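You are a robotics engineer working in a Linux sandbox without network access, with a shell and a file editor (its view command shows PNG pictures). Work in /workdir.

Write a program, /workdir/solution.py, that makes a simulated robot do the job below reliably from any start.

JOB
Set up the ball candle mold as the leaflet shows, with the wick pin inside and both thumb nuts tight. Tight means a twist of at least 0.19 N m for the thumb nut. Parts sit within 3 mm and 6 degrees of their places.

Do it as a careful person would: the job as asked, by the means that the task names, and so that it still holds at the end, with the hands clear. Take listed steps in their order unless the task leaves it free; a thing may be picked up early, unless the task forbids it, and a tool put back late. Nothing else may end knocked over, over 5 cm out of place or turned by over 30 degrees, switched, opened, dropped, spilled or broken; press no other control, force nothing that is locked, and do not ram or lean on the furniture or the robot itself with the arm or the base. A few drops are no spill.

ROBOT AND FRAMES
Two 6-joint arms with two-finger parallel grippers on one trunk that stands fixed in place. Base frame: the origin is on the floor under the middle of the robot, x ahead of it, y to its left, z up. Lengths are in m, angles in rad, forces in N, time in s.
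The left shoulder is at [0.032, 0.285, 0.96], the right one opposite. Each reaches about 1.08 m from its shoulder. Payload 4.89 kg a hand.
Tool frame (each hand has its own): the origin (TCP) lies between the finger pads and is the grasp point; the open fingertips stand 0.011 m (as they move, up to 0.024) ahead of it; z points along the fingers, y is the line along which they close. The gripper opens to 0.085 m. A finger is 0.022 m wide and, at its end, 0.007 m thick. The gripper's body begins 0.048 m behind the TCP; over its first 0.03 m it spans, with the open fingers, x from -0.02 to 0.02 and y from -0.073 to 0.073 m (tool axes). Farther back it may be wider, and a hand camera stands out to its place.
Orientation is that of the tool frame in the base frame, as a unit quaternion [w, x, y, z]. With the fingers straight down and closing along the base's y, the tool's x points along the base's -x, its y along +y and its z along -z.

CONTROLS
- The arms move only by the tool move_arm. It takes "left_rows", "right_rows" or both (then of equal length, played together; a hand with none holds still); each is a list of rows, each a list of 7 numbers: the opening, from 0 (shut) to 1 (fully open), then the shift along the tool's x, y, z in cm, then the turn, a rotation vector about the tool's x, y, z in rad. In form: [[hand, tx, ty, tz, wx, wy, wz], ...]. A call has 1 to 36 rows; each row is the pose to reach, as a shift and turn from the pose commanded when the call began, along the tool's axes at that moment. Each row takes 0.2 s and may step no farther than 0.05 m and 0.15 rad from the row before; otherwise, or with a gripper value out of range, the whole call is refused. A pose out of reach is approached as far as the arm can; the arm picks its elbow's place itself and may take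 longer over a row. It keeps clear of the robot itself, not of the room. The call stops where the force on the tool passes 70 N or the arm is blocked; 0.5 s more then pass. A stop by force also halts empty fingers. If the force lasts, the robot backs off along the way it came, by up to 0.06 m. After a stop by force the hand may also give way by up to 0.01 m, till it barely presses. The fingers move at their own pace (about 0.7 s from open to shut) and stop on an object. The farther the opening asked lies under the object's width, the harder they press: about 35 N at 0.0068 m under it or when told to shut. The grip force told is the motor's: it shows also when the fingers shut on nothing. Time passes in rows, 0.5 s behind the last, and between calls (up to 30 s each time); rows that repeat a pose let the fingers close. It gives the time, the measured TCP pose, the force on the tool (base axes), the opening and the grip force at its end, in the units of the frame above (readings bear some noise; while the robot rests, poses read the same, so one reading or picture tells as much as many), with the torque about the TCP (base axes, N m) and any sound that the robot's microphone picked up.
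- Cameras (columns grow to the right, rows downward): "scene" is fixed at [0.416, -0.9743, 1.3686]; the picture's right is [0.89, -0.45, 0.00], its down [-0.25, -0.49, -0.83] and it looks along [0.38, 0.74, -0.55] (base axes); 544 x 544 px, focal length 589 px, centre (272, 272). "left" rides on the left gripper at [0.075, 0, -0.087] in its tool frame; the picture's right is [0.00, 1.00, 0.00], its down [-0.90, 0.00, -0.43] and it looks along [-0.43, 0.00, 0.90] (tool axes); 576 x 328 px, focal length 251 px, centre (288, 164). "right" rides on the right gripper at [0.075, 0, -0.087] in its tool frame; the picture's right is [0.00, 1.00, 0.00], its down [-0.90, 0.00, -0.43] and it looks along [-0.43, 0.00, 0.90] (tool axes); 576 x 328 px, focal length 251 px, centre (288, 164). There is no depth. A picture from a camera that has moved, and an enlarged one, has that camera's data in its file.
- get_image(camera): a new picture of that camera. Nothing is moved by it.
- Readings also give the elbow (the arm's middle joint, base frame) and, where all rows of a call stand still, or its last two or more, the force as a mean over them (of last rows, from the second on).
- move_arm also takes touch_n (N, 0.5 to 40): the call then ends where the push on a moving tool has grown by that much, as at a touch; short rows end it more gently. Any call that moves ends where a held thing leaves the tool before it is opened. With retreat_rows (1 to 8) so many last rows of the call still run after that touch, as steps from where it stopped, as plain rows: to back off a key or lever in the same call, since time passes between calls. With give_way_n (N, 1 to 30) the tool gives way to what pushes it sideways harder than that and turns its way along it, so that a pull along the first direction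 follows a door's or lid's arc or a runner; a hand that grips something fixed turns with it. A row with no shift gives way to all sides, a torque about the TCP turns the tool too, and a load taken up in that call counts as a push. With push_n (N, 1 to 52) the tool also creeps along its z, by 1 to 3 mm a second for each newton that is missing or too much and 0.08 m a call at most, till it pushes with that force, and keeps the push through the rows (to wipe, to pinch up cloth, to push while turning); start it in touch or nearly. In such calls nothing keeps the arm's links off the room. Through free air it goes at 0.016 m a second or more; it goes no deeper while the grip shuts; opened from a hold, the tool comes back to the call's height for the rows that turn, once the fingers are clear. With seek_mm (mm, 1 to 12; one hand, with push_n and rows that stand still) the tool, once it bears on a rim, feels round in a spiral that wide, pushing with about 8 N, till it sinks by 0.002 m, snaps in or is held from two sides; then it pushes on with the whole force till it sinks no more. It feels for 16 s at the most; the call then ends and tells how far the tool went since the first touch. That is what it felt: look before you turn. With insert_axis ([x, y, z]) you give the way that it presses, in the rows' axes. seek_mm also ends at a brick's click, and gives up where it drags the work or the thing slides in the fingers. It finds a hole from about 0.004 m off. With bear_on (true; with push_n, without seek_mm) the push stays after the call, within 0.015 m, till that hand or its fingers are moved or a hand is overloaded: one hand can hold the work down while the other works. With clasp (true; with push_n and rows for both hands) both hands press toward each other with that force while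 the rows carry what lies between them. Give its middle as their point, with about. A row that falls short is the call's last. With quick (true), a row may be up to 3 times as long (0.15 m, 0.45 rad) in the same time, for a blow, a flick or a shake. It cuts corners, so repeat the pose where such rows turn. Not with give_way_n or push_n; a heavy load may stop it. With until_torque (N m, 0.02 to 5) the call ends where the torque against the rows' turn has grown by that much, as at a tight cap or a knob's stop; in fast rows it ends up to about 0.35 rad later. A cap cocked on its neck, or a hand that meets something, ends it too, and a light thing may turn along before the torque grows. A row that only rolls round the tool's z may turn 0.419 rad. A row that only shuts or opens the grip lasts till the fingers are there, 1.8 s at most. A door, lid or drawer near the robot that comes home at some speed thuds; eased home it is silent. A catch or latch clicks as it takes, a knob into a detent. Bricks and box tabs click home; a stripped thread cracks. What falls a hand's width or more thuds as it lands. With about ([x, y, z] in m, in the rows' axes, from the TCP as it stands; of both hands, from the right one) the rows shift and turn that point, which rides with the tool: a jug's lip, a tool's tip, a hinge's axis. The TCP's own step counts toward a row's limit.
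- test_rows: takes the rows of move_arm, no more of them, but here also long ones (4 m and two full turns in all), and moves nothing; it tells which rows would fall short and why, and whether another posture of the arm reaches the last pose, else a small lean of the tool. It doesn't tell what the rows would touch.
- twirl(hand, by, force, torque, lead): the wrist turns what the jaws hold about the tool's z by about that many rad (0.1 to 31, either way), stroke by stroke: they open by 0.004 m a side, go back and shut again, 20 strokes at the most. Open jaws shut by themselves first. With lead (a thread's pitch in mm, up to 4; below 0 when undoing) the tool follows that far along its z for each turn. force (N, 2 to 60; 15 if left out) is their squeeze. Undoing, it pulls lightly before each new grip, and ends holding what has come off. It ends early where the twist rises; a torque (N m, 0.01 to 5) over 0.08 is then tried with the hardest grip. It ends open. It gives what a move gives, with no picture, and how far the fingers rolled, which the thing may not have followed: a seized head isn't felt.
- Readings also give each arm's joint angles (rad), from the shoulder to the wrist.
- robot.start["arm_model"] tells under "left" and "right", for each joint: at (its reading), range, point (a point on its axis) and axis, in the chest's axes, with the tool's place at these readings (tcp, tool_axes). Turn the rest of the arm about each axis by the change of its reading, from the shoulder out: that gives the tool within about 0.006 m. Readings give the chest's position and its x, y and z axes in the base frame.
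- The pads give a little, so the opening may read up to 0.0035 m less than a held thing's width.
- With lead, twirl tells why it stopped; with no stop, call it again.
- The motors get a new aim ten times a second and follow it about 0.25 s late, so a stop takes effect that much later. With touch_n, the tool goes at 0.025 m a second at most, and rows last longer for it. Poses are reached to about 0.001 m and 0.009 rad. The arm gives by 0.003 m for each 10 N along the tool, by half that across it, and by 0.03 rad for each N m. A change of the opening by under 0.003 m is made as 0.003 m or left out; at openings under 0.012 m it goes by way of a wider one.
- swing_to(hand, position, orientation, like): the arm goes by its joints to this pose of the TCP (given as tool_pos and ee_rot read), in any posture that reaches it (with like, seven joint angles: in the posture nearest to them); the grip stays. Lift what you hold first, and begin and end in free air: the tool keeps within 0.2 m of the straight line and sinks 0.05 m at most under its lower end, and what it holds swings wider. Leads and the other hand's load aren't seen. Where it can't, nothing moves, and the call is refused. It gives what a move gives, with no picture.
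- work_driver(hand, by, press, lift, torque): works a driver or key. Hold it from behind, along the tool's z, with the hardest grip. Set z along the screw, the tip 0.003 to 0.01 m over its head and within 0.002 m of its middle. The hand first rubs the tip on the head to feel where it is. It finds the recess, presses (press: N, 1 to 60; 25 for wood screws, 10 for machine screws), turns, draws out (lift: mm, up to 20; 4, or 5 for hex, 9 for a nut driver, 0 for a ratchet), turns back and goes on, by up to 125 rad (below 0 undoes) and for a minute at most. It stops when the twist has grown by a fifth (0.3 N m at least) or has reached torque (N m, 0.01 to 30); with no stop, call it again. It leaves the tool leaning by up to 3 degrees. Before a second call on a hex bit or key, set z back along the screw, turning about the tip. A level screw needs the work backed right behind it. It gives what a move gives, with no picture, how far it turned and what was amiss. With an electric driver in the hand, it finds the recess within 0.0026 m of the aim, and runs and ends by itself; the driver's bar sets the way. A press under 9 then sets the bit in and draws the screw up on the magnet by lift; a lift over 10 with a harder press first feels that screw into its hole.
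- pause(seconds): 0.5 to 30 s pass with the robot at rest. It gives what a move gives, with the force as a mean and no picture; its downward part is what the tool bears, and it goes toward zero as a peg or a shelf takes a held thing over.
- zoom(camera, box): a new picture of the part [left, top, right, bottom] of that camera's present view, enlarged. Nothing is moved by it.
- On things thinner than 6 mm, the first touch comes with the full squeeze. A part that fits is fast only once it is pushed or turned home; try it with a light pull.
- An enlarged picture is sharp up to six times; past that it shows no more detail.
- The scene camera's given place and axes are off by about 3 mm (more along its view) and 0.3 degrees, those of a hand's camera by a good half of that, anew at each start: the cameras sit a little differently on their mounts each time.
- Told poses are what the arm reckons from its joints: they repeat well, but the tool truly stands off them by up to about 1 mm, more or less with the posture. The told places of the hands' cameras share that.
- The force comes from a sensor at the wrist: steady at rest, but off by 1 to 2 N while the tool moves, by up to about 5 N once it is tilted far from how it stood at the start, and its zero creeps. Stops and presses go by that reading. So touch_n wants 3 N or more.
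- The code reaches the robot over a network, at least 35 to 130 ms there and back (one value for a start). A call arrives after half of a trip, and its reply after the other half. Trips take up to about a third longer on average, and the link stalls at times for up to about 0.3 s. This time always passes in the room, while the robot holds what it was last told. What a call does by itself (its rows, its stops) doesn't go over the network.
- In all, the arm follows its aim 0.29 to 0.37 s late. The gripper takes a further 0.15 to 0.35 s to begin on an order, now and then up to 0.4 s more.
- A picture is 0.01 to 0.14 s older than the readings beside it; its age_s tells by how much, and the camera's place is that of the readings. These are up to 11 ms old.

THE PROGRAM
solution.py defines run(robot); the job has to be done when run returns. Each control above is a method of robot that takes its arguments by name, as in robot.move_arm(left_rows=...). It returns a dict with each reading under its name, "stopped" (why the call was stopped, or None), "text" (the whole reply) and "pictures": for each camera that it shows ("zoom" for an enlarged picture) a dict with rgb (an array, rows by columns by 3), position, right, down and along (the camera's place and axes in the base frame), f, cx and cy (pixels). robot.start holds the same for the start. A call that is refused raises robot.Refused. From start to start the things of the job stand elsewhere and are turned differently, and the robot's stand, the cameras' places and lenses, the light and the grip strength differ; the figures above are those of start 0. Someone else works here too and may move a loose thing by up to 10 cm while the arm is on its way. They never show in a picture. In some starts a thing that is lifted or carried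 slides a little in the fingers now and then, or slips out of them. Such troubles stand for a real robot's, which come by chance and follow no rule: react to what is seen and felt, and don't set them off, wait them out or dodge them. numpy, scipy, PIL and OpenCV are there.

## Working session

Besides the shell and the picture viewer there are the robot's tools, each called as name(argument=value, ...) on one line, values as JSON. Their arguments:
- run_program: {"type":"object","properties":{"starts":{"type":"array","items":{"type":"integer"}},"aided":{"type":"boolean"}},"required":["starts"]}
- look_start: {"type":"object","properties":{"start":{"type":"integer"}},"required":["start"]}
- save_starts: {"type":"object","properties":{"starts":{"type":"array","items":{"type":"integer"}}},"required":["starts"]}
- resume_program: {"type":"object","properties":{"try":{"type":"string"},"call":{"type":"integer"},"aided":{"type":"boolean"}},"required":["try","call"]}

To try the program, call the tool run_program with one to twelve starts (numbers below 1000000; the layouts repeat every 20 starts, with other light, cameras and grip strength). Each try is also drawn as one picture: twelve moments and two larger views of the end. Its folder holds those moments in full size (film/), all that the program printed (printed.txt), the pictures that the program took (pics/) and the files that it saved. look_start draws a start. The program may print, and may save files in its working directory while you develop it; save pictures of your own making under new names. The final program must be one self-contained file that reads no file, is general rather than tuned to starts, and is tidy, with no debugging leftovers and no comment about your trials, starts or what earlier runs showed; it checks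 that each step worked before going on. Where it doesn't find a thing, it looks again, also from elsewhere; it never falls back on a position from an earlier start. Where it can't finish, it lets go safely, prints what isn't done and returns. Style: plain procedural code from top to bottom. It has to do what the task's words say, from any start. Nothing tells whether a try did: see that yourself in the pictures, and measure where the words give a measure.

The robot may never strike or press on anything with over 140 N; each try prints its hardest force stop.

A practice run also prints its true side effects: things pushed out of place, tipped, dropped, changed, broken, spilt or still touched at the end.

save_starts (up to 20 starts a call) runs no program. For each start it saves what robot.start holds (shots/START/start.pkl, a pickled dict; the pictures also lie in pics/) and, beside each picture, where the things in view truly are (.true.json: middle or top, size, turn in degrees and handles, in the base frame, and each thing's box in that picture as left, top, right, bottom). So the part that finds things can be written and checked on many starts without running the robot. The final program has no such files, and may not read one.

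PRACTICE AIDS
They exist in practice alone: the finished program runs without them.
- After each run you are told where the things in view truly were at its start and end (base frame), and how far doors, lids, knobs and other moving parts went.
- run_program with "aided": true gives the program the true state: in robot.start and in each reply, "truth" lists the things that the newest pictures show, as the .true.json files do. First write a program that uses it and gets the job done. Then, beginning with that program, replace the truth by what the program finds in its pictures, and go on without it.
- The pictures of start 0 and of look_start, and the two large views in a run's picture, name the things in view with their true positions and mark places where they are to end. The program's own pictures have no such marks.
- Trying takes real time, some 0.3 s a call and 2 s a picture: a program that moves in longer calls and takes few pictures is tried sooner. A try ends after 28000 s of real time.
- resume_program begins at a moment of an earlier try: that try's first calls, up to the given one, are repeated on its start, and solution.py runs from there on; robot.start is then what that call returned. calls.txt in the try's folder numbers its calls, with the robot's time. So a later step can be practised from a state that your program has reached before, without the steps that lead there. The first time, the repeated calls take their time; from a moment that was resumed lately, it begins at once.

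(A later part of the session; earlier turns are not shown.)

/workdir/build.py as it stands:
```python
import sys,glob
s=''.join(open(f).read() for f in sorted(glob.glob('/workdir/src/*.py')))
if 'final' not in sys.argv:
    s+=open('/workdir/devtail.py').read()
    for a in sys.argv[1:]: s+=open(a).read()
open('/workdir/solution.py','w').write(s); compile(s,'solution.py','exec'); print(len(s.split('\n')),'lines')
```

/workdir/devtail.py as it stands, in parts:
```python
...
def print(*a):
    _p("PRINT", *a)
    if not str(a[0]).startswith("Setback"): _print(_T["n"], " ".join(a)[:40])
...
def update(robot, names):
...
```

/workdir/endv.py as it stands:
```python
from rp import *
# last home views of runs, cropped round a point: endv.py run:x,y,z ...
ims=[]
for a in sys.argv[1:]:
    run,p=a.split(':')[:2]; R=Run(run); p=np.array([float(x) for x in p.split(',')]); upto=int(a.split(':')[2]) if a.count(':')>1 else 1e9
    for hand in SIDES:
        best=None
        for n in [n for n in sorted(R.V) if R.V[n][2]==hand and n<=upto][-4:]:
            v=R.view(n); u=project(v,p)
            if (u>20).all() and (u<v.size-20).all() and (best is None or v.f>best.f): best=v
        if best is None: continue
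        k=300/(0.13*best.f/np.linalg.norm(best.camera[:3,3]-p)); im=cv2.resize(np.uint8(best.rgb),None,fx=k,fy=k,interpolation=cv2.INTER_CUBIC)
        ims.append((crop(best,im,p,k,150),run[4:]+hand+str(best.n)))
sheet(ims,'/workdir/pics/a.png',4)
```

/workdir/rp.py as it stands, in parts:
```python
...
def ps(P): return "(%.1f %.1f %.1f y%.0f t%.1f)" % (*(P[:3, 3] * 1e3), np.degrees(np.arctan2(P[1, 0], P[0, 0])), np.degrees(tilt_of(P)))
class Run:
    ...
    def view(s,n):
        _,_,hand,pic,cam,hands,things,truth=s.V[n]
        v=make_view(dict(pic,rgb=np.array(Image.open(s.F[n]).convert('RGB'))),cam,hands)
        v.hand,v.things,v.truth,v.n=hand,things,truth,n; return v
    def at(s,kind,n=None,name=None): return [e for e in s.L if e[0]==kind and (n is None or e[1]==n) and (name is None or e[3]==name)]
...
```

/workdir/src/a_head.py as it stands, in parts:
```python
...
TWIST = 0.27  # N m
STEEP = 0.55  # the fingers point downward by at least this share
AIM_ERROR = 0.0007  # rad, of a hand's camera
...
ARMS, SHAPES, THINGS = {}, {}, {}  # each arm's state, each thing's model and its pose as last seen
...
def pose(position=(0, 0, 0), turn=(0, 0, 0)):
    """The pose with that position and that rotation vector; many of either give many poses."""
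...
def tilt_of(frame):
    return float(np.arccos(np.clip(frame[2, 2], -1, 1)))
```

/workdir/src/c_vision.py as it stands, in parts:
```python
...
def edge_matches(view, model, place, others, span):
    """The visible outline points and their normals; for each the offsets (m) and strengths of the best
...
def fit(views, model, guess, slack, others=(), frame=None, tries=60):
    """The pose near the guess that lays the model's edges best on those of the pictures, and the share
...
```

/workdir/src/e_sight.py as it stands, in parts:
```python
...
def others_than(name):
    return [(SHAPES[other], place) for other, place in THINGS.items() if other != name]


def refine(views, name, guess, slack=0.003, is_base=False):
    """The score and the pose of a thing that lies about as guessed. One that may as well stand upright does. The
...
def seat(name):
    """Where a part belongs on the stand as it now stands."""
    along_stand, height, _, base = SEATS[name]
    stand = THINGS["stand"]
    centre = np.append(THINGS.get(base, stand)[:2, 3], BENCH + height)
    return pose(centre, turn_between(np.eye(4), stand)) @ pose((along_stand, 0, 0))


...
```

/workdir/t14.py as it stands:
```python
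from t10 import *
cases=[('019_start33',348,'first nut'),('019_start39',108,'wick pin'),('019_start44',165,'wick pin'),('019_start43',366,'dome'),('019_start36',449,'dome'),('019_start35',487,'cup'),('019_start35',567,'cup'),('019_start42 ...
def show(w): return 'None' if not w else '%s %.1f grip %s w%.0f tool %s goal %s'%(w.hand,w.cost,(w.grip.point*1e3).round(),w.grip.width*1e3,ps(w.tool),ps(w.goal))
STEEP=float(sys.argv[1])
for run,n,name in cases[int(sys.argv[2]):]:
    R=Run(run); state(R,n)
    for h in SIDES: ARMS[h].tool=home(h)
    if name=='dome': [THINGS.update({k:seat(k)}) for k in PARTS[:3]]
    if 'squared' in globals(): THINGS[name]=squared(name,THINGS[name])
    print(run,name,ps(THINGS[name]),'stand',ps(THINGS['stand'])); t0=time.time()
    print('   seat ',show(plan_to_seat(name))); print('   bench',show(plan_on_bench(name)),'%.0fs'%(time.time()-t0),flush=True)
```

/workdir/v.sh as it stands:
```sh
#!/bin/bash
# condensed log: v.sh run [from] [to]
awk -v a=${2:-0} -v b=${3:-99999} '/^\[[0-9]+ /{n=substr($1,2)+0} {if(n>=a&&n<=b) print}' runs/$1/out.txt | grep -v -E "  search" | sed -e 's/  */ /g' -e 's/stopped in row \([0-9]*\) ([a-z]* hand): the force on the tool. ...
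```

```bash
cd /workdir; sed -i 's/^STEEP = 0.55/STEEP = 0.5/' src/a_head.py; python build.py inject.py; python t14.py 0.5 6
```

```text
1692 lines
019_start35 cup (986.8 -178.1 745.9 y65 t55.9) stand (811.3 -44.1 740.0 y81 t0.0)
   seat  None
   bench None 2s
019_start42 second nut (765.5 114.5 740.7 y-80 t0.0) stand (829.8 -17.6 740.0 y85 t0.0)
   seat  None
   bench left 1.2 grip [ 0.  0. 21.] w25 tool (765.5 114.5 780.1 y160 t180.0) goal (740.0 -20.0 740.0 y-65 t0.0) 4s
```

run_program(starts=[45,46,47,48,49,50,51,52,53,54,55,56], aided=true)

```text
start 45: the program ran to its end; ended at 1344 s after 714 calls; force stops 0; side effects: none; picture: runs/020_start45/film.png
truly, at the start (base frame, m): mold stand middle [0.826, -0.028, 0.771], turned -89.0 degrees; lower mold half middle [0.786, 0.157, 0.757], turned -84.0 degrees; wick pin middle [0.852, -0.153, 0.799], turned -86.0 degrees; red gasket middle [0.849, -0.231, 0.755], turned 4.0 degrees; domed mold half middle [0.937, 0.113, 0.761], turned -92.0 degrees; yellow pouring cup middle [0.904, -0.15, 0.762], turned -86.0 degrees; thumb nut middle [0.811, -0.156, 0.758], turned -86.0 degrees; thumb nut middle [0.769, -0.158, 0.758], turned -86.0 degrees; wick bar middle [0.628, 0.314, 0.746], turned 0.0 degrees; wick bar middle [0.628, 0.361, 0.746], turned 0.0 degrees; leaflet middle [0.851, -0.523, 0.873], turned -84.0 degrees; wick bar middle [0.628, 0.408, 0.746], turned 0.0 degrees; wick bar middle [0.628, 0.455, 0.746], turned 0.0 degrees; parts board middle [0.847, -0.202, 0.748], turned -86.0 degrees; red wick stopper middle [0.683, 0.525, 0.746], turned -90.0 degrees; red wick stopper middle [0.733, 0.525, 0.746], turned -90.0 degrees
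truly, at the end (base frame, m): mold stand middle [0.825, -0.028, 0.771], turned -88.0 degrees; lower mold half middle [0.827, -0.028, 0.771], turned -88.0 degrees; wick pin middle [0.786, -0.031, 0.793], turned -76.0 degrees; red gasket middle [0.827, -0.028, 0.79], turned -88.0 degrees; domed mold half middle [0.826, -0.028, 0.814], turned -88.0 degrees; yellow pouring cup middle [0.828, -0.028, 0.844], turned -29.0 degrees; thumb nut middle [0.827, -0.083, 0.814], turned 115.0 degrees; thumb nut middle [0.824, 0.027, 0.814], turned -152.0 degrees; wick bar middle [0.628, 0.314, 0.746], turned 0.0 degrees; wick bar middle [0.628, 0.361, 0.746], turned 0.0 degrees; parts board middle [0.847, -0.202, 0.748], turned -86.0 degrees; wick bar middle [0.628, 0.408, 0.746], turned 0.0 degrees; wick bar middle [0.628, 0.455, 0.746], turned 0.0 degrees; leaflet middle [0.851, -0.523, 0.873], turned -84.0 degrees; red wick stopper middle [0.683, 0.525, 0.746], turned -90.0 degrees; red wick stopper middle [0.733, 0.525, 0.746], turned -90.0 degrees
714 The mold is set up.
real 2554s

start 46: the program ran to its end; ended at 984 s after 549 calls; force stops 0; side effects: none; picture: runs/020_start46/film.png
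truly, at the start (base frame, m): mold stand middle [0.805, -0.041, 0.771], turned -87.0 degrees; lower mold half middle [0.783, 0.124, 0.757], turned -100.0 degrees; wick pin middle [0.835, -0.16, 0.799], turned -90.0 degrees; red gasket middle [0.827, -0.238, 0.755], turned 0.0 degrees; domed mold half middle [0.912, 0.148, 0.761], turned -87.0 degrees; yellow pouring cup middle [0.887, -0.16, 0.762], turned -90.0 degrees; thumb nut middle [0.794, -0.16, 0.758], turned -90.0 degrees; thumb nut middle [0.752, -0.159, 0.758], turned -90.0 degrees; wick bar middle [0.628, 0.314, 0.746], turned 0.0 degrees; wick bar middle [0.628, 0.361, 0.746], turned 0.0 degrees; wick bar middle [0.628, 0.408, 0.746], turned 0.0 degrees; wick bar middle [0.628, 0.455, 0.746], turned 0.0 degrees; red wick stopper middle [0.683, 0.525, 0.746], turned -90.0 degrees; red wick stopper middle [0.733, 0.525, 0.746], turned -90.0 degrees; parts board middle [0.827, -0.208, 0.748], turned -90.0 degrees
truly, at the end (base frame, m): mold stand middle [0.805, -0.041, 0.771], turned -86.0 degrees; lower mold half middle [0.805, -0.041, 0.771], turned -86.0 degrees; wick pin middle [0.805, -0.041, 0.811], turned -21.0 degrees; red gasket middle [0.805, -0.041, 0.79], turned 94.0 degrees; domed mold half middle [0.805, -0.041, 0.812], turned -86.0 degrees; yellow pouring cup middle [0.805, -0.041, 0.843], turned -109.0 degrees; thumb nut middle [0.809, -0.096, 0.814], turned -81.0 degrees; thumb nut middle [0.801, 0.014, 0.814], turned 174.0 degrees; wick bar middle [0.628, 0.314, 0.746], turned 0.0 degrees; wick bar middle [0.628, 0.361, 0.746], turned 0.0 degrees; parts board middle [0.827, -0.208, 0.748], turned -90.0 degrees; wick bar middle [0.628, 0.408, 0.746], turned 0.0 degrees; wick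 bar middle [0.628, 0.455, 0.746], turned 0.0 degrees; leaflet middle [0.846, -0.522, 0.873], turned -94.0 degrees; red wick stopper middle [0.683, 0.525, 0.746], turned -90.0 degrees; red wick stopper middle [0.733, 0.525, 0.746], turned -90.0 degrees
549 The mold is set up.
real 1957s

start 47: the program ran to its end; ended at 2305 s after 1196 calls; force stops 0; side effects: none; picture: runs/020_start47/film.png
truly, at the start (base frame, m): mold stand middle [0.89, -0.031, 0.771], turned -118.0 degrees; lower mold half middle [0.777, 0.163, 0.757], turned -93.0 degrees; wick pin middle [0.86, -0.165, 0.799], turned -90.0 degrees; red gasket middle [0.852, -0.243, 0.755], turned 0.0 degrees; domed mold half middle [0.909, 0.151, 0.761], turned -108.0 degrees; yellow pouring cup middle [0.912, -0.165, 0.762], turned -90.0 degrees; thumb nut middle [0.819, -0.165, 0.758], turned -90.0 degrees; thumb nut middle [0.777, -0.165, 0.758], turned -90.0 degrees; parts board middle [0.852, -0.213, 0.748], turned -90.0 degrees; wick bar middle [0.628, 0.314, 0.746], turned 0.0 degrees; leaflet middle [0.862, -0.519, 0.873], turned -92.0 degrees; wick bar middle [0.628, 0.361, 0.746], turned 0.0 degrees; wick bar middle [0.628, 0.408, 0.746], turned 0.0 degrees; wick bar middle [0.628, 0.455, 0.746], turned 0.0 degrees
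truly, at the end (base frame, m): mold stand middle [0.835, -0.03, 0.771], turned -100.0 degrees; lower mold half middle [0.835, -0.03, 0.771], turned 79.0 degrees; wick pin middle [0.835, -0.03, 0.811], turned 98.0 degrees; red gasket middle [0.835, -0.031, 0.79], turned 80.0 degrees; domed mold half middle [0.835, -0.03, 0.812], turned -100.0 degrees; yellow pouring cup middle [0.973, -0.174, 0.755], turned 145.0 degrees; thumb nut middle [0.825, -0.084, 0.814], turned 122.0 degrees; thumb nut middle [0.845, 0.024, 0.814], turned 171.0 degrees; wick bar middle [0.628, 0.314, 0.746], turned 0.0 degrees; wick bar middle [0.628, 0.361, 0.746], turned 0.0 degrees; parts board middle [0.852, -0.213, 0.748], turned -90.0 degrees; wick bar middle [0.628, 0.408, 0.746], turned 0.0 degrees; wick bar middle [0.628, 0.455, 0.746], turned 0.0 degrees; leaflet middle [0.862, -0.519, 0.873], turned -92.0 degrees; red wick stopper middle [0.683, 0.525, 0.746], turned -90.0 degrees; red wick stopper middle [0.733, 0.525, 0.746], turned -90.0 degrees
1196 Not done: placing the cup
real 3420s

start 48: the program ran to its end; ended at 1254 s after 703 calls; force stops 0; side effects: none; picture: runs/020_start48/film.png
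truly, at the start (base frame, m): mold stand middle [0.849, -0.015, 0.771], turned -83.0 degrees; lower mold half middle [0.763, 0.16, 0.757], turned -91.0 degrees; wick pin middle [0.844, -0.14, 0.799], turned -89.0 degrees; red gasket middle [0.837, -0.218, 0.755], turned 1.0 degrees; domed mold half middle [0.913, 0.158, 0.761], turned -90.0 degrees; yellow pouring cup middle [0.896, -0.14, 0.762], turned -89.0 degrees; thumb nut middle [0.803, -0.141, 0.758], turned -89.0 degrees; thumb nut middle [0.761, -0.141, 0.758], turned -89.0 degrees; wick bar middle [0.628, 0.314, 0.746], turned 0.0 degrees; wick bar middle [0.628, 0.361, 0.746], turned 0.0 degrees; wick bar middle [0.628, 0.408, 0.746], turned 0.0 degrees; wick bar middle [0.628, 0.455, 0.746], turned 0.0 degrees; parts board middle [0.837, -0.189, 0.748], turned -89.0 degrees
truly, at the end (base frame, m): mold stand middle [0.837, -0.008, 0.771], turned -83.0 degrees; lower mold half middle [0.837, -0.008, 0.771], turned -84.0 degrees; wick pin middle [0.836, -0.007, 0.811], turned 96.0 degrees; red gasket middle [0.837, -0.009, 0.79], turned -84.0 degrees; domed mold half middle [0.837, -0.009, 0.812], turned -84.0 degrees; yellow pouring cup middle [0.838, -0.009, 0.843], turned -108.0 degrees; thumb nut middle [0.844, -0.063, 0.814], turned 171.0 degrees; thumb nut middle [0.831, 0.046, 0.814], turned 147.0 degrees; wick bar middle [0.628, 0.314, 0.746], turned 0.0 degrees; wick bar middle [0.628, 0.361, 0.746], turned 0.0 degrees; parts board middle [0.836, -0.188, 0.748], turned -90.0 degrees; wick bar middle [0.628, 0.408, 0.746], turned 0.0 degrees; wick bar middle [0.628, 0.455, 0.746], turned 0.0 degrees; leaflet middle [0.838, -0.526, 0.873], turned -90.0 degrees; red wick stopper middle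 [0.683, 0.525, 0.746], turned -90.0 degrees; red wick stopper middle [0.733, 0.525, 0.746], turned -90.0 degrees
703 The mold is set up.
real 2228s

start 49: the program ran to its end; ended at 669 s after 420 calls; force stops 0; side effects: none; picture: runs/020_start49/film.png
truly, at the start (base frame, m): mold stand middle [0.843, -0.016, 0.771], turned -88.0 degrees; lower mold half middle [0.77, 0.145, 0.757], turned -81.0 degrees; wick pin middle [0.838, -0.148, 0.799], turned -88.0 degrees; red gasket middle [0.833, -0.226, 0.755], turned 2.0 degrees; domed mold half middle [0.933, 0.161, 0.761], turned -92.0 degrees; yellow pouring cup middle [0.89, -0.146, 0.762], turned -88.0 degrees; thumb nut middle [0.797, -0.149, 0.758], turned -88.0 degrees; thumb nut middle [0.755, -0.151, 0.758], turned -88.0 degrees; wick bar middle [0.628, 0.314, 0.746], turned 0.0 degrees; wick bar middle [0.628, 0.361, 0.746], turned 0.0 degrees; wick bar middle [0.628, 0.408, 0.746], turned 0.0 degrees; wick bar middle [0.628, 0.455, 0.746], turned 0.0 degrees; parts board middle [0.832, -0.197, 0.748], turned -88.0 degrees; red wick stopper middle [0.683, 0.525, 0.746], turned -90.0 degrees; red wick stopper middle [0.733, 0.525, 0.746], turned -90.0 degrees
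truly, at the end (base frame, m): mold stand middle [0.843, -0.017, 0.771], turned -89.0 degrees; lower mold half middle [0.843, -0.017, 0.771], turned -88.0 degrees; wick pin middle [0.876, -0.003, 0.793], turned -69.0 degrees; red gasket middle [0.843, -0.016, 0.79], turned 92.0 degrees; domed mold half middle [0.842, -0.017, 0.814], turned -88.0 degrees; yellow pouring cup middle [0.841, -0.017, 0.844], turned -69.0 degrees; thumb nut middle [0.844, -0.072, 0.814], turned 151.0 degrees; thumb nut middle [0.841, 0.038, 0.814], turned -60.0 degrees; wick bar middle [0.628, 0.314, 0.746], turned 0.0 degrees; wick bar middle [0.628, 0.361, 0.746], turned 0.0 degrees; parts board middle [0.832, -0.196, 0.748], turned -88.0 degrees; wick bar middle [0.628, 0.408, 0.746], turned 0.0 degrees; wick bar middle [0.628, 0.455, 0.746], turned 0.0 degrees; leaflet middle [0.837, -0.52, 0.873], turned -87.0 degrees; red wick stopper middle [0.683, 0.525, 0.746], turned -90.0 degrees; red wick stopper middle [0.733, 0.525, 0.746], turned -90.0 degrees
420 The mold is set up.
real 1387s

start 50: the program ran to its end; ended at 1547 s after 897 calls; force stops 0; side effects: none; picture: runs/020_start50/film.png
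truly, at the start (base frame, m): mold stand middle [0.892, -0.032, 0.771], turned -96.0 degrees; lower mold half middle [0.76, 0.163, 0.757], turned -92.0 degrees; wick pin middle [0.847, -0.155, 0.799], turned -89.0 degrees; red gasket middle [0.84, -0.234, 0.755], turned 1.0 degrees; domed mold half middle [0.913, 0.152, 0.761], turned -91.0 degrees; yellow pouring cup middle [0.899, -0.154, 0.762], turned -89.0 degrees; thumb nut middle [0.806, -0.156, 0.758], turned -89.0 degrees; thumb nut middle [0.764, -0.157, 0.758], turned -89.0 degrees; leaflet middle [0.843, -0.526, 0.873], turned -83.0 degrees; wick bar middle [0.628, 0.314, 0.746], turned 0.0 degrees; wick bar middle [0.628, 0.361, 0.746], turned 0.0 degrees; parts board middle [0.84, -0.204, 0.748], turned -89.0 degrees; wick bar middle [0.628, 0.408, 0.746], turned 0.0 degrees; wick bar middle [0.628, 0.455, 0.746], turned 0.0 degrees; red wick stopper middle [0.683, 0.525, 0.746], turned -90.0 degrees; red wick stopper middle [0.733, 0.525, 0.746], turned -90.0 degrees
truly, at the end (base frame, m): mold stand middle [0.843, -0.025, 0.771], turned -81.0 degrees; lower mold half middle [0.843, -0.025, 0.771], turned -81.0 degrees; wick pin middle [0.844, -0.025, 0.811], turned -171.0 degrees; red gasket middle [0.843, -0.026, 0.79], turned 99.0 degrees; domed mold half middle [0.844, -0.025, 0.812], turned -81.0 degrees; yellow pouring cup middle [0.844, -0.025, 0.843], turned -28.0 degrees; thumb nut middle [0.852, -0.08, 0.814], turned 175.0 degrees; thumb nut middle [0.835, 0.029, 0.814], turned 151.0 degrees; wick bar middle [0.628, 0.314, 0.746], turned 0.0 degrees; wick bar middle [0.628, 0.361, 0.746], turned 0.0 degrees; parts board middle [0.84, -0.204, 0.748], turned -89.0 degrees; wick bar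 middle [0.628, 0.408, 0.746], turned 0.0 degrees; wick bar middle [0.628, 0.455, 0.746], turned 0.0 degrees; leaflet middle [0.843, -0.526, 0.873], turned -83.0 degrees; red wick stopper middle [0.683, 0.525, 0.746], turned -90.0 degrees; red wick stopper middle [0.733, 0.525, 0.746], turned -90.0 degrees
897 The mold is set up.
real 2839s

start 51: the program ran to its end; ended at 890 s after 486 calls; force stops 0; side effects: none; picture: runs/020_start51/film.png
truly, at the start (base frame, m): mold stand middle [0.89, -0.037, 0.771], turned -121.0 degrees; lower mold half middle [0.767, 0.144, 0.757], turned -93.0 degrees; wick pin middle [0.884, -0.175, 0.799], turned -87.0 degrees; red gasket middle [0.88, -0.253, 0.755], turned 3.0 degrees; domed mold half middle [0.922, 0.142, 0.761], turned -86.0 degrees; yellow pouring cup middle [0.936, -0.172, 0.762], turned -87.0 degrees; thumb nut middle [0.843, -0.177, 0.758], turned -87.0 degrees; thumb nut middle [0.801, -0.179, 0.758], turned -87.0 degrees; wick bar middle [0.628, 0.314, 0.746], turned 0.0 degrees; wick bar middle [0.628, 0.361, 0.746], turned 0.0 degrees; wick bar middle [0.628, 0.408, 0.746], turned 0.0 degrees
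truly, at the end (base frame, m): mold stand middle [0.843, -0.043, 0.771], turned -97.0 degrees; lower mold half middle [0.842, -0.043, 0.771], turned -97.0 degrees; wick pin middle [0.843, -0.043, 0.811], turned -88.0 degrees; red gasket middle [0.843, -0.044, 0.79], turned -98.0 degrees; domed mold half middle [0.842, -0.043, 0.812], turned -98.0 degrees; yellow pouring cup middle [0.842, -0.044, 0.843], turned 119.0 degrees; thumb nut middle [0.836, -0.098, 0.814], turned -83.0 degrees; thumb nut middle [0.85, 0.012, 0.814], turned -59.0 degrees; wick bar middle [0.628, 0.314, 0.746], turned 0.0 degrees; wick bar middle [0.628, 0.361, 0.746], turned 0.0 degrees; wick bar middle [0.628, 0.408, 0.746], turned 0.0 degrees; parts board middle [0.879, -0.224, 0.748], turned -87.0 degrees; wick bar middle [0.628, 0.455, 0.746], turned 0.0 degrees; leaflet middle [0.846, -0.534, 0.873], turned -91.0 degrees; red wick stopper middle [0.683, 0.525, 0.746], turned -90.0 degrees; red wick stopper middle [0.733, 0.525, 0.746], turned -90.0 degrees
486 The mold is set up.
real 1931s

start 52: the program ran to its end; ended at 749 s after 439 calls; force stops 0; side effects: none; picture: runs/020_start52/film.png
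truly, at the start (base frame, m): mold stand middle [0.814, -0.019, 0.771], turned -89.0 degrees; lower mold half middle [0.761, 0.157, 0.757], turned -89.0 degrees; wick pin middle [0.837, -0.151, 0.799], turned -97.0 degrees; red gasket middle [0.819, -0.227, 0.755], turned -7.0 degrees; domed mold half middle [0.924, 0.157, 0.761], turned -98.0 degrees; yellow pouring cup middle [0.888, -0.158, 0.762], turned -97.0 degrees; thumb nut middle [0.796, -0.146, 0.758], turned -97.0 degrees; thumb nut middle [0.754, -0.141, 0.758], turned -97.0 degrees; wick bar middle [0.628, 0.314, 0.746], turned 0.0 degrees; wick bar middle [0.628, 0.361, 0.746], turned 0.0 degrees; wick bar middle [0.628, 0.408, 0.746], turned 0.0 degrees; wick bar middle [0.628, 0.455, 0.746], turned 0.0 degrees; red wick stopper middle [0.683, 0.525, 0.746], turned -90.0 degrees; parts board middle [0.823, -0.198, 0.748], turned -97.0 degrees; red wick stopper middle [0.733, 0.525, 0.746], turned -90.0 degrees; leaflet middle [0.853, -0.531, 0.873], turned -86.0 degrees
truly, at the end (base frame, m): mold stand middle [0.814, -0.019, 0.771], turned -89.0 degrees; lower mold half middle [0.814, -0.019, 0.771], turned 91.0 degrees; wick pin middle [0.814, -0.02, 0.811], turned -83.0 degrees; red gasket middle [0.814, -0.019, 0.79], turned 91.0 degrees; domed mold half middle [0.814, -0.019, 0.812], turned -89.0 degrees; yellow pouring cup middle [0.814, -0.019, 0.843], turned -58.0 degrees; thumb nut middle [0.815, -0.074, 0.814], turned 129.0 degrees; thumb nut middle [0.813, 0.036, 0.814], turned -138.0 degrees; wick bar middle [0.628, 0.314, 0.746], turned 0.0 degrees; wick bar middle [0.628, 0.361, 0.746], turned 0.0 degrees; parts board middle [0.823, -0.198, 0.748], turned -97.0 degrees; wick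 bar middle [0.628, 0.408, 0.746], turned 0.0 degrees; wick bar middle [0.628, 0.455, 0.746], turned 0.0 degrees; leaflet middle [0.853, -0.531, 0.873], turned -86.0 degrees; red wick stopper middle [0.683, 0.525, 0.746], turned -90.0 degrees; red wick stopper middle [0.733, 0.525, 0.746], turned -90.0 degrees
439 The mold is set up.
real 2311s

start 53: the program ran to its end; ended at 870 s after 528 calls; force stops 0; side effects: none; picture: runs/020_start53/film.png
truly, at the start (base frame, m): mold stand middle [0.838, -0.027, 0.771], turned -122.0 degrees; lower mold half middle [0.782, 0.152, 0.757], turned -97.0 degrees; wick pin middle [0.875, -0.157, 0.799], turned -91.0 degrees; red gasket middle [0.866, -0.235, 0.755], turned -1.0 degrees; domed mold half middle [0.905, 0.159, 0.761], turned -91.0 degrees; yellow pouring cup middle [0.927, -0.158, 0.762], turned -91.0 degrees; thumb nut middle [0.834, -0.157, 0.758], turned -91.0 degrees; thumb nut middle [0.792, -0.156, 0.758], turned -91.0 degrees; wick bar middle [0.628, 0.314, 0.746], turned 0.0 degrees; wick bar middle [0.628, 0.361, 0.746], turned 0.0 degrees; wick bar middle [0.628, 0.408, 0.746], turned 0.0 degrees; wick bar middle [0.628, 0.455, 0.746], turned 0.0 degrees; red wick stopper middle [0.683, 0.525, 0.746], turned -90.0 degrees; red wick stopper middle [0.733, 0.525, 0.746], turned -90.0 degrees
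truly, at the end (base frame, m): mold stand middle [0.821, -0.023, 0.771], turned -117.0 degrees; lower mold half middle [0.82, -0.023, 0.771], turned -117.0 degrees; wick pin middle [0.819, -0.023, 0.811], turned -90.0 degrees; red gasket middle [0.821, -0.023, 0.79], turned 63.0 degrees; domed mold half middle [0.821, -0.023, 0.812], turned -116.0 degrees; yellow pouring cup middle [0.822, -0.023, 0.843], turned -92.0 degrees; thumb nut middle [0.796, -0.073, 0.814], turned -159.0 degrees; thumb nut middle [0.845, 0.026, 0.814], turned 174.0 degrees; wick bar middle [0.628, 0.314, 0.746], turned 0.0 degrees; wick bar middle [0.628, 0.361, 0.746], turned 0.0 degrees; parts board middle [0.865, -0.204, 0.748], turned -91.0 degrees; wick bar middle [0.628, 0.408, 0.746], turned 0.0 degrees; wick bar middle [0.628, 0.455, 0.746], turned 0.0 degrees; leaflet middle [0.84, -0.522, 0.873], turned -96.0 degrees; red wick stopper middle [0.683, 0.525, 0.746], turned -90.0 degrees; red wick stopper middle [0.733, 0.525, 0.746], turned -90.0 degrees
528 The mold is set up.
real 1584s

start 54: the program did not end by itself; ended at 394 s after 246 calls; force stops 0; side effects: none; picture: runs/020_start54/film.png
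truly, at the start (base frame, m): mold stand middle [0.824, -0.041, 0.771], turned -90.0 degrees; lower mold half middle [0.802, 0.161, 0.757], turned -95.0 degrees; wick pin middle [0.866, -0.169, 0.799], turned -88.0 degrees; red gasket middle [0.861, -0.247, 0.755], turned 2.0 degrees; domed mold half middle [0.921, 0.135, 0.761], turned -105.0 degrees; yellow pouring cup middle [0.918, -0.166, 0.762], turned -88.0 degrees; thumb nut middle [0.825, -0.17, 0.758], turned -88.0 degrees; thumb nut middle [0.783, -0.172, 0.758], turned -88.0 degrees; leaflet middle [0.871, -0.522, 0.873], turned -91.0 degrees; parts board middle [0.86, -0.217, 0.748], turned -88.0 degrees; wick bar middle [0.628, 0.314, 0.746], turned 0.0 degrees; wick bar middle [0.628, 0.361, 0.746], turned 0.0 degrees; wick bar middle [0.628, 0.408, 0.746], turned 0.0 degrees; wick bar middle [0.628, 0.455, 0.746], turned 0.0 degrees
truly, at the end (base frame, m): mold stand middle [0.824, -0.041, 0.771], turned -90.0 degrees; lower mold half middle [0.824, -0.041, 0.771], turned -90.0 degrees; wick pin middle [0.824, -0.041, 0.811], turned -88.0 degrees; red gasket middle [0.824, -0.041, 0.79], turned 90.0 degrees; domed mold half middle [0.824, -0.041, 0.812], turned -89.0 degrees; yellow pouring cup middle [0.918, -0.166, 0.762], turned -88.0 degrees; thumb nut middle [0.825, -0.17, 0.758], turned -88.0 degrees; thumb nut middle [0.719, -0.077, 0.753], turned -142.0 degrees; wick bar middle [0.628, 0.314, 0.746], turned 0.0 degrees; wick bar middle [0.628, 0.361, 0.746], turned 0.0 degrees; parts board middle [0.86, -0.217, 0.748], turned -88.0 degrees; wick bar middle [0.628, 0.408, 0.746], turned 0.0 degrees; wick bar middle [0.628, 0.455, 0.746], turned 0.0 degrees; leaflet middle [0.871,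 -0.522, 0.873], turned -91.0 degrees; red wick stopper middle [0.683, 0.525, 0.746], turned -90.0 degrees; red wick stopper middle [0.733, 0.525, 0.746], turned -90.0 degrees

start 55: the program ran to its end; ended at 851 s after 473 calls; force stops 0; side effects: none; picture: runs/020_start55/film.png
truly, at the start (base frame, m): mold stand middle [0.812, -0.044, 0.771], turned -99.0 degrees; lower mold half middle [0.791, 0.122, 0.757], turned -84.0 degrees; wick pin middle [0.876, -0.17, 0.799], turned -91.0 degrees; red gasket middle [0.867, -0.248, 0.755], turned -1.0 degrees; domed mold half middle [0.903, 0.134, 0.761], turned -87.0 degrees; yellow pouring cup middle [0.928, -0.171, 0.762], turned -91.0 degrees; thumb nut middle [0.835, -0.17, 0.758], turned -91.0 degrees; thumb nut middle [0.793, -0.169, 0.758], turned -91.0 degrees; wick bar middle [0.628, 0.314, 0.746], turned 0.0 degrees; wick bar middle [0.628, 0.361, 0.746], turned 0.0 degrees; wick bar middle [0.628, 0.408, 0.746], turned 0.0 degrees; leaflet middle [0.837, -0.525, 0.873], turned -87.0 degrees; parts board middle [0.867, -0.218, 0.748], turned -91.0 degrees; wick bar middle [0.628, 0.455, 0.746], turned 0.0 degrees
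truly, at the end (base frame, m): mold stand middle [0.812, -0.044, 0.771], turned -99.0 degrees; lower mold half middle [0.813, -0.043, 0.771], turned -99.0 degrees; wick pin middle [0.814, -0.042, 0.811], turned -57.0 degrees; red gasket middle [0.813, -0.043, 0.79], turned 81.0 degrees; domed mold half middle [0.812, -0.044, 0.812], turned 81.0 degrees; yellow pouring cup middle [0.812, -0.044, 0.843], turned -176.0 degrees; thumb nut middle [0.804, -0.098, 0.814], turned -51.0 degrees; thumb nut middle [0.821, 0.011, 0.814], turned 129.0 degrees; wick bar middle [0.628, 0.314, 0.746], turned 0.0 degrees; wick bar middle [0.628, 0.361, 0.746], turned 0.0 degrees; wick bar middle [0.628, 0.408, 0.746], turned 0.0 degrees; parts board middle [0.867, -0.219, 0.748], turned -91.0 degrees; wick bar middle [0.628, 0.455, 0.746], turned 0.0 degrees; leaflet middle [0.837, -0.525, 0.873], turned -87.0 degrees; red wick stopper middle [0.683, 0.525, 0.746], turned -90.0 degrees; red wick stopper middle [0.733, 0.525, 0.746], turned -90.0 degrees
473 The mold is set up.
real 1995s

start 56: the program ran to its end; ended at 739 s after 473 calls; force stops 0; side effects: none; picture: runs/020_start56/film.png
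truly, at the start (base frame, m): mold stand middle [0.877, -0.03, 0.771], turned -69.0 degrees; lower mold half middle [0.8, 0.156, 0.757], turned -87.0 degrees; wick pin middle [0.861, -0.163, 0.799], turned -88.0 degrees; red gasket middle [0.855, -0.241, 0.755], turned 2.0 degrees; domed mold half middle [0.919, 0.145, 0.761], turned -96.0 degrees; yellow pouring cup middle [0.913, -0.161, 0.762], turned -88.0 degrees; thumb nut middle [0.82, -0.164, 0.758], turned -88.0 degrees; thumb nut middle [0.778, -0.165, 0.758], turned -88.0 degrees; wick bar middle [0.628, 0.314, 0.746], turned 0.0 degrees; wick bar middle [0.628, 0.361, 0.746], turned 0.0 degrees; wick bar middle [0.628, 0.408, 0.746], turned 0.0 degrees; wick bar middle [0.628, 0.455, 0.746], turned 0.0 degrees; red wick stopper middle [0.683, 0.525, 0.746], turned -90.0 degrees; red wick stopper middle [0.733, 0.525, 0.746], turned -90.0 degrees
truly, at the end (base frame, m): mold stand middle [0.861, -0.023, 0.771], turned -66.0 degrees; lower mold half middle [0.861, -0.022, 0.771], turned -65.0 degrees; wick pin middle [0.86, -0.023, 0.811], turned -87.0 degrees; red gasket middle [0.861, -0.023, 0.79], turned -66.0 degrees; domed mold half middle [0.86, -0.022, 0.812], turned -66.0 degrees; yellow pouring cup middle [0.861, -0.022, 0.843], turned -78.0 degrees; thumb nut middle [0.884, -0.073, 0.814], turned 129.0 degrees; thumb nut middle [0.839, 0.027, 0.814], turned 157.0 degrees; wick bar middle [0.628, 0.314, 0.746], turned 0.0 degrees; wick bar middle [0.628, 0.361, 0.746], turned 0.0 degrees; parts board middle [0.855, -0.211, 0.748], turned -88.0 degrees; wick bar middle [0.628, 0.408, 0.746], turned 0.0 degrees; wick bar middle [0.628, 0.455, 0.746], turned 0.0 degrees; leaflet middle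 [0.823, -0.517, 0.873], turned -93.0 degrees; red wick stopper middle [0.683, 0.525, 0.746], turned -90.0 degrees; red wick stopper middle [0.733, 0.525, 0.746], turned -90.0 degrees
473 The mold is set up.
real 1370s
```

```bash
cd /workdir; ls runs/020_start54; tail -5 runs/020_start54/printed.txt; tail -3 runs/020_start54/calls.txt | cut -c1-200; tail -8 runs/020_start54/out.txt | cut -c1-200; for r in 45 49; do echo == $r; grep -E "INJECT|SURVEY|TOOK|RELEASED|PRINT" runs/020_start$r/out.txt | sed -e 's/  */ /g' | grep -A9 -m1 "TOOK dome" | cut -c1-220; done
```

```text
calls.txt
film
film.png
out.txt
pics
printed.txt
solution.py
244 390.3 s move_arm
245 390.4 s zoom
246 394.1 s move_arm
[236 365]   search [0.7, -0.05, 1.0, 0.25] 2 [1.6 1.2] ['0.09', '0.07', '0.03'] 3s
[236 365]   search [0.7, -0.3, 1.0, -0.03] 2 [1.6 1.2] ['0.65', '0.31', '0.30'] 3s
[238 365] SURVEY lwgd 12s B75 C67 F57*** (718 -77 766.0 y-176 t179) N60 S73 D67
[246 394]   search [0.69, -0.11, 0.75, -0.05] 5 [0] ['0.33'] 2s
[246 394]   search [0.69, -0.11, 0.75, -0.05] 5 [1.6 1.2] ['0.58', '0.30', '0.25'] 8s
[246 394]   refine first nut 0.53 (719 -77 765.6 y177 t178) err [-0.5 -0.3 -0.4] y0 T180
[246 394] CLOSER first nut (719 -77 765.7 y178 t179) err [-0.3 -0.1 -0.3] y0 T180 10s
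[246 394] PLAN first nut None 1s
== 45
[369 695] TOOK dome 0.0224
[371 698] INJECT glide [0.8496, 0.0089, 0.9282]
[373 708] PRINT Setback: the dome has slipped out of the fingers
[402 715] SURVEY lg 143s B76 C72 F72 N64 D66****** (887 10 749.4 y-75 t14) S74 W55***** (812 -33 767.8 y-8 t59) G63
[421 878] TOOK wick pin 0.0032
[435 896] RELEASED
[441 902] SURVEY lwg 2s B76 C71 F72 N64 D50 (887 10 749.7 y-78 t14) W51 S74 G66
[461 940] TOOK dome 0.0241
[477 963] RELEASED
[483 970] SURVEY lwgd 2s B74 C72 F72 N63 D59 S75
== 49
[188 286] TOOK dome 0.0232
[190 289] INJECT glide [0.8426, -0.0044, 0.9304]
[192 301] PRINT Setback: the dome has slipped out of the fingers
[203 308] SURVEY lwg 9s B74 C63 F66 N61 D68** (859 -9 796.0 y-80 t12) S68
[224 357] TOOK dome 0.024
[244 381] RELEASED
[250 387] SURVEY lwgd 3s B74 C63 F65 N61 D59 S71
[259 404] TOOK first nut 0.0248
[264 423] INJECT now [0.8412, 0.0382, 0.851]
[266 426] PRINT Setback: the first nut has slipped out of the fingers
```

```bash
cd /workdir; ./v.sh 020_start45 441 483 | cut -c1-200; cat > t17.py <<'EOF'
from t10 import *
import resource
for run in sorted(glob.glob('runs/020*'))+sorted(glob.glob('runs/017*')):
    try: R=Run(run[5:])
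    except Exception: continue
    S=[s for s in R.at('survey') if 'dome' in s[2] and 'cup' not in s[2]][:2]
    out=[]
    for s in S:
        THINGS.clear(); THINGS.update(s[3]); ns=[n for n in sorted(R.V) if n<=s[1]]
        prev=max(e[1] for e in R.L if e[0]=='call' and e[1]<=s[1]); ns=[n for n in ns if n>prev][:4]
        views=[R.view(n) for n in ns]; P=seat('wick pin')
        place,score=fit(views,SHAPES['wick pin'],P,[0.001,0.001,0.001,0.03,0.03,1e-4],others_than('wick pin'),pose(P[:3,3]))
        n=sum(len(edge_matches(v,SHAPES['wick pin'],place,others_than('wick pin'),0.001)[0]) for v in views)
        out.append('%.2f/%d %s r%.2f'%(score,n,ps(place),refine(views,'wick pin',P)[0]))
    print(run[5:],*out,flush=True)
EOF
python t17.py
```

```text
[441 902] SURVEY lwg 2s B76 C71 F72 N64 D50 (887 10 749.7 y-78 t14) W51 S74 G66
[449 922] refine dome 0.64 (888 11 748.9 y-75 t14) err [-0.3 -0.3 -0.8] y-0 T14
[449 922] CLOSER dome (888 11 748.9 y-75 t14) err [-0.3 -0.3 -0.8] y-0 T14 3s
[449 922] PLAN dome left 0.64 [ 0. 0. 38.] tool (895 15 803.1 y152 t166) end (820 -24 845.4 y137 t156) 0s
[453 932] refine dome 0.67 (888 11 748.8 y-75 t14) err [-0.1 0.2 -0.9] y-0 T14
[460 938] refine dome 0.67 (888 11 749.3 y-76 t14) err [-0.3 0.1 -0.4] y-1 T14
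[461 940] TOOK dome 0.0241
[466 950] held 0.64/0.64(1) (825 -30 874.6 y-88 t0) mv [-0.5 -1.1 -0.4] 1 err [-0.3 0. -0.4] y-0 T1 S62 [-0.5 -0.4 -0. ] y1
[471 956] held 0.71/0.71(1) (825 -29 807.8 y-88 t0) mv [-0.1 -0. 0.1] 0 err [-0.1 0.2 -0.2] y-0 T0 S54 [-0.6 -0.4 -0. ] y1
[474 962] move_arm left F [1.1, -0.1, 0.5] M [-0.05, 0.05, -0.01] w 0.0241 touch 15
[476 962] held 0.71/0.71(1) (826 -28 792.8 y-88 t0) mv [-0.1 -0.2 -0. ] 0 err [-0.3 -0.4 -0.2] y-0 T0 S54 [-0.5 -0.7 -0. ] y0
[477 963] RELEASED
[483 970] SURVEY lwgd 2s B74 C72 F72 N63 D59 S75
[483 970] PLAN first nut right 0.51 [ 0. 0. 21.] tool (768 -159 785.0 y-167 t180) end (824 26 840.4 y-148 t180) 1s
020_start45 0.05/256 (825.3 -28.8 757.6 y92 t1.3) r0.06 0.04/252 (825.2 -28.5 757.2 y92 t1.7) r0.05
020_start46 0.34/268 (805.5 -40.4 757.8 y93 t0.8) r0.35 0.30/268 (805.5 -40.5 758.0 y93 t0.4) r0.31
020_start47 0.23/264 (834.5 -30.4 757.2 y80 t0.1) r0.22 0.23/272 (834.5 -30.0 757.4 y80 t0.2) r0.23
020_start48 0.26/262 (839.0 -8.0 757.3 y97 t0.8) r0.25 0.29/260 (839.0 -7.8 757.6 y97 t1.3) r0.29
020_start49 0.02/258 (841.8 -16.3 757.1 y92 t1.0) r0.03 0.02/260 (841.9 -16.4 757.1 y92 t1.4) r0.01
020_start50 0.25/270 (844.6 -24.5 758.1 y98 t0.2) r0.26 0.20/272 (843.8 -24.2 757.6 y99 t0.1) r0.21
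020_start51 0.25/272 (842.6 -42.8 757.7 y83 t0.3) r0.25 0.26/272 (842.3 -42.7 758.0 y83 t0.4) r0.25
020_start52 0.24/264 (813.2 -18.5 757.4 y91 t0.9) r0.23 0.25/264 (813.1 -18.6 757.3 y91 t0.8) r0.25
020_start53 0.33/264 (821.6 -23.2 757.9 y64 t0.6) r0.33 0.37/268 (821.9 -23.2 757.6 y64 t0.7) r0.37
020_start55 0.40/274 (812.3 -43.5 758.2 y81 t0.6) r0.42 0.42/274 (812.2 -43.6 758.4 y81 t0.8) r0.42
020_start56 0.24/268 (862.1 -21.7 758.1 y115 t0.5) r0.23 0.21/268 (862.2 -21.7 757.8 y115 t0.5) r0.21
017_start1 0.29/272 (812.9 -26.7 758.0 y103 t0.3) r0.27 0.31/272 (812.4 -27.2 758.0 y103 t0.1) r0.31
017_start11 0.29/274 (845.7 -43.1 758.0 y83 t0.4) r0.29 0.30/268 (845.4 -42.5 757.7 y84 t0.5) r0.30
017_start3
017_start4
017_start5 0.27/268 (825.9 -28.3 757.5 y92 t0.5) r0.27 0.29/264 (825.6 -28.4 757.4 y92 t0.5) r0.31
017_start7 0.24/266 (842.1 -41.5 758.1 y82 t0.5) r0.24 0.23/270 (842.9 -41.1 758.3 y81 t0.8) r0.23
```

```bash
cd /workdir; grep -E "INJECT|PRINT|NUDGE|CLOSER|TOOK" runs/020_start47/out.txt | sed -e 's/  */ /g' -e 's/PRINT Setback: //' -e 's/err .*//' | grep -A40 -m1 "TOOK cup" | cut -c1-110 | head -24; grep -E "TOOK cup" -A3 runs/020_start47/out.txt | head -3 | cut -c1-100; python - <<'EOF'
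from t10 import *
R=Run('020_start47'); print([ (s[1],ps(s[3]['cup']),(s[3]['cup'][:3,2]*10).round(1)) for s in R.at('survey') if 'cup' in s[3] and tilt_of(s[3]['cup'])>0.3][:3], ps(R.at('survey')[-1][3]['board']))
EOF
```

```text
[487 892] TOOK cup 0.0477
[489 895] INJECT glide [0.8401, -0.0929, 0.8812]
[491 903] the cup has slipped out of the fingers
[512 934] CLOSER gasket (838 -139 763.4 y-45 t14) 
[524 951] TOOK second nut 0.0248
[528 966] INJECT now [0.7483, 0.0412, 0.7989]
[530 970] the second nut has slipped out of the fingers
[559 1036] CLOSER gasket (760 38 778.5 y-26 t90) 
[572 1081] TOOK gasket 0.003
[609 1126] TOOK gasket 0.02
[647 1177] TOOK dome 0.0241
[649 1178] INJECT glide [0.842, 0.0872, 0.9008]
[651 1186] the dome has slipped out of the fingers
[675 1214] TOOK dome 0.0226
[718 1268] TOOK first nut 0.0248
[744 1318] CLOSER second nut (726 -4 765.7 y171 t178) 
[754 1348] TOOK second nut 0.0133
[756 1356] the second nut has slipped out of the fingers
[777 1388] CLOSER second nut (759 10 746.3 y34 t71) 
[787 1415] TOOK second nut 0.0244
[825 1463] TOOK second nut 0.0248
[862 1513] CLOSER cup (957 -194 746.8 y-1 t59) 
[862 1513] NUDGE cup right (960 -193 811.6 y180 t146) [-11.5 27.7 0. ] True 1s
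[883 1562] CLOSER cup (957 -194 746.8 y0 t59) 
[487 892] TOOK cup 0.0477
[489 895] INJECT glide [0.8401, -0.0929, 0.8812]
[491 903] PRINT Setback: the cup has slipped out of the fingers
[(505, '(957.5 -194.5 745.9 y13 t59.0)', array([8.5, 0.8, 5.1])), (551, '(957.4 -194.2 746.0 y14 t59.0)', array([8.5, 0.8, 5.2])), (597, '(956.9 -194.3 746.3 y15 t59.0)', array([8.5, 0.7, 5.2]))] (851.7 -214.0 740.0 y-0 t0.0)
```

```bash
cd /workdir; ./v.sh 020_start47 425 720 | grep -E "SURVEY|PLAN|RELEASED|PRINT|TOOK" | cut -c1-190 | head -36; python endv.py 020_start47:0.965,-0.19,0.765:855 020_start47:0.84,-0.06,0.78:505
```

```text
[427 774] SURVEY lw 4s B72 G67 C63 F72 N61 D64 W55* S65 L54
[427 774] PLAN gasket right 0.79 [54. 0. 1.5] tool (903 -244 774.3 y-180 t173) end (826 -81 814.5 y80 t173) 0s
[438 793] TOOK gasket 0.02
[442 802] PRINT Setback: the gasket has slipped out of the fingers
[470 808] SURVEY lw 59s B64 G38****** !(848 -137 751.0 y-46 t13) err [ 10.3 1.6 -12.5] y-1 T15 C62 F70 N31**** D64 S54 L53 W56*
[477 873] PLAN cup right 1.55 [ 0. 0. 30.] tool (908 -169 785.6 y-140 t156) end (766 107 781.3 y-140 t156) 1s
[487 892] TOOK cup 0.0477
[491 903] PRINT Setback: the cup has slipped out of the fingers
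[505 909] SURVEY lw 8s B73 G67 (838 -139 763.1 y-46 t14) C62** (957 -195 745.9 y13 t59) F70 N54* D63 S58 L53 W60*
[512 934] PLAN second nut right 1.13 [ 0. 0. 21.] tool (817 -164 783.5 y145 t173) end (748 40 779.3 y175 t173) 0s
[524 951] TOOK second nut 0.0248
[530 970] PRINT Setback: the second nut has slipped out of the fingers
[551 978] SURVEY lw 90s B77 G56** (760 38 778.1 y-26 t90) C63* (957 -194 746.0 y14 t59) F70 N59*** (726 -4 765.2 y-176 t180) D64 S62 L55 W58*
[559 1036] PLAN gasket None 0s
[559 1036] PLAN gasket None 0s
[559 1036] PLAN gasket left 7.08 [10.4 31.9 1.5] tool (765 34 835.3 y154 t173) end (734 135 807.4 y-121 t130) 1s
[572 1081] TOOK gasket 0.003
[583 1099] RELEASED
[597 1105] SURVEY lw 5s B77 G60** !(762 116 740.2 y72 t0) err [ -7.2 5.4 -21.3] y-1 T145 C62* (957 -194 746.3 y15 t59) F71 N68 (726 -4 765.4 y-174 t179) D64 S66 L54 W57*
[597 1105] PLAN gasket right 0.23 [-54. 0. 1.5] tool (745 65 761.8 y-108 t180) end (825 -83 814.6 y-100 t180) 0s
[609 1126] TOOK gasket 0.02
[627 1154] RELEASED
[637 1160] SURVEY lwg 2s B77 G67 !(835 -30 788.8 y79 t0) err [-0.4 -0.1 0.3] y0 T180 C62* (957 -194 746.2 y16 t59) F70 N67 (726 -4 765.3 y-174 t180) D64 S69 W59*
[637 1160] PLAN dome left 0.16 [ 0. 0. 38.] tool (904 152 796.2 y162 t165) end (830 -30 846.4 y170 t165) 0s
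[647 1177] TOOK dome 0.0241
[651 1186] PRINT Setback: the dome has slipped out of the fingers
[665 1192] SURVEY lwg 7s B77 C61* (957 -194 746.3 y17 t59) F70 N67 (726 -4 765.4 y-173 t180) D62** (840 79 749.3 y66 t8) S64 W53* G69 !(835 -31 788.8 y80 t0) err [-0.8 -0.4 0.3] y-0 T180
[665 1192] PLAN dome left 0.16 [ 0. 0. 38.] tool (837 90 803.8 y144 t160) end (830 -29 846.4 y155 t165) 1s
[675 1214] TOOK dome 0.0226
[699 1244] RELEASED
[707 1251] SURVEY lwgd 2s B76 C62* (957 -194 746.3 y17 t59) F70 N65 (726 -4 765.4 y-171 t180) D65 S70
[707 1251] PLAN first nut left 0.32 [ 0. 0. 21.] tool (762 -61 779.3 y170 t180) end (844 24 840.4 y170 t180) 1s
[718 1268] TOOK first nut 0.0248
```

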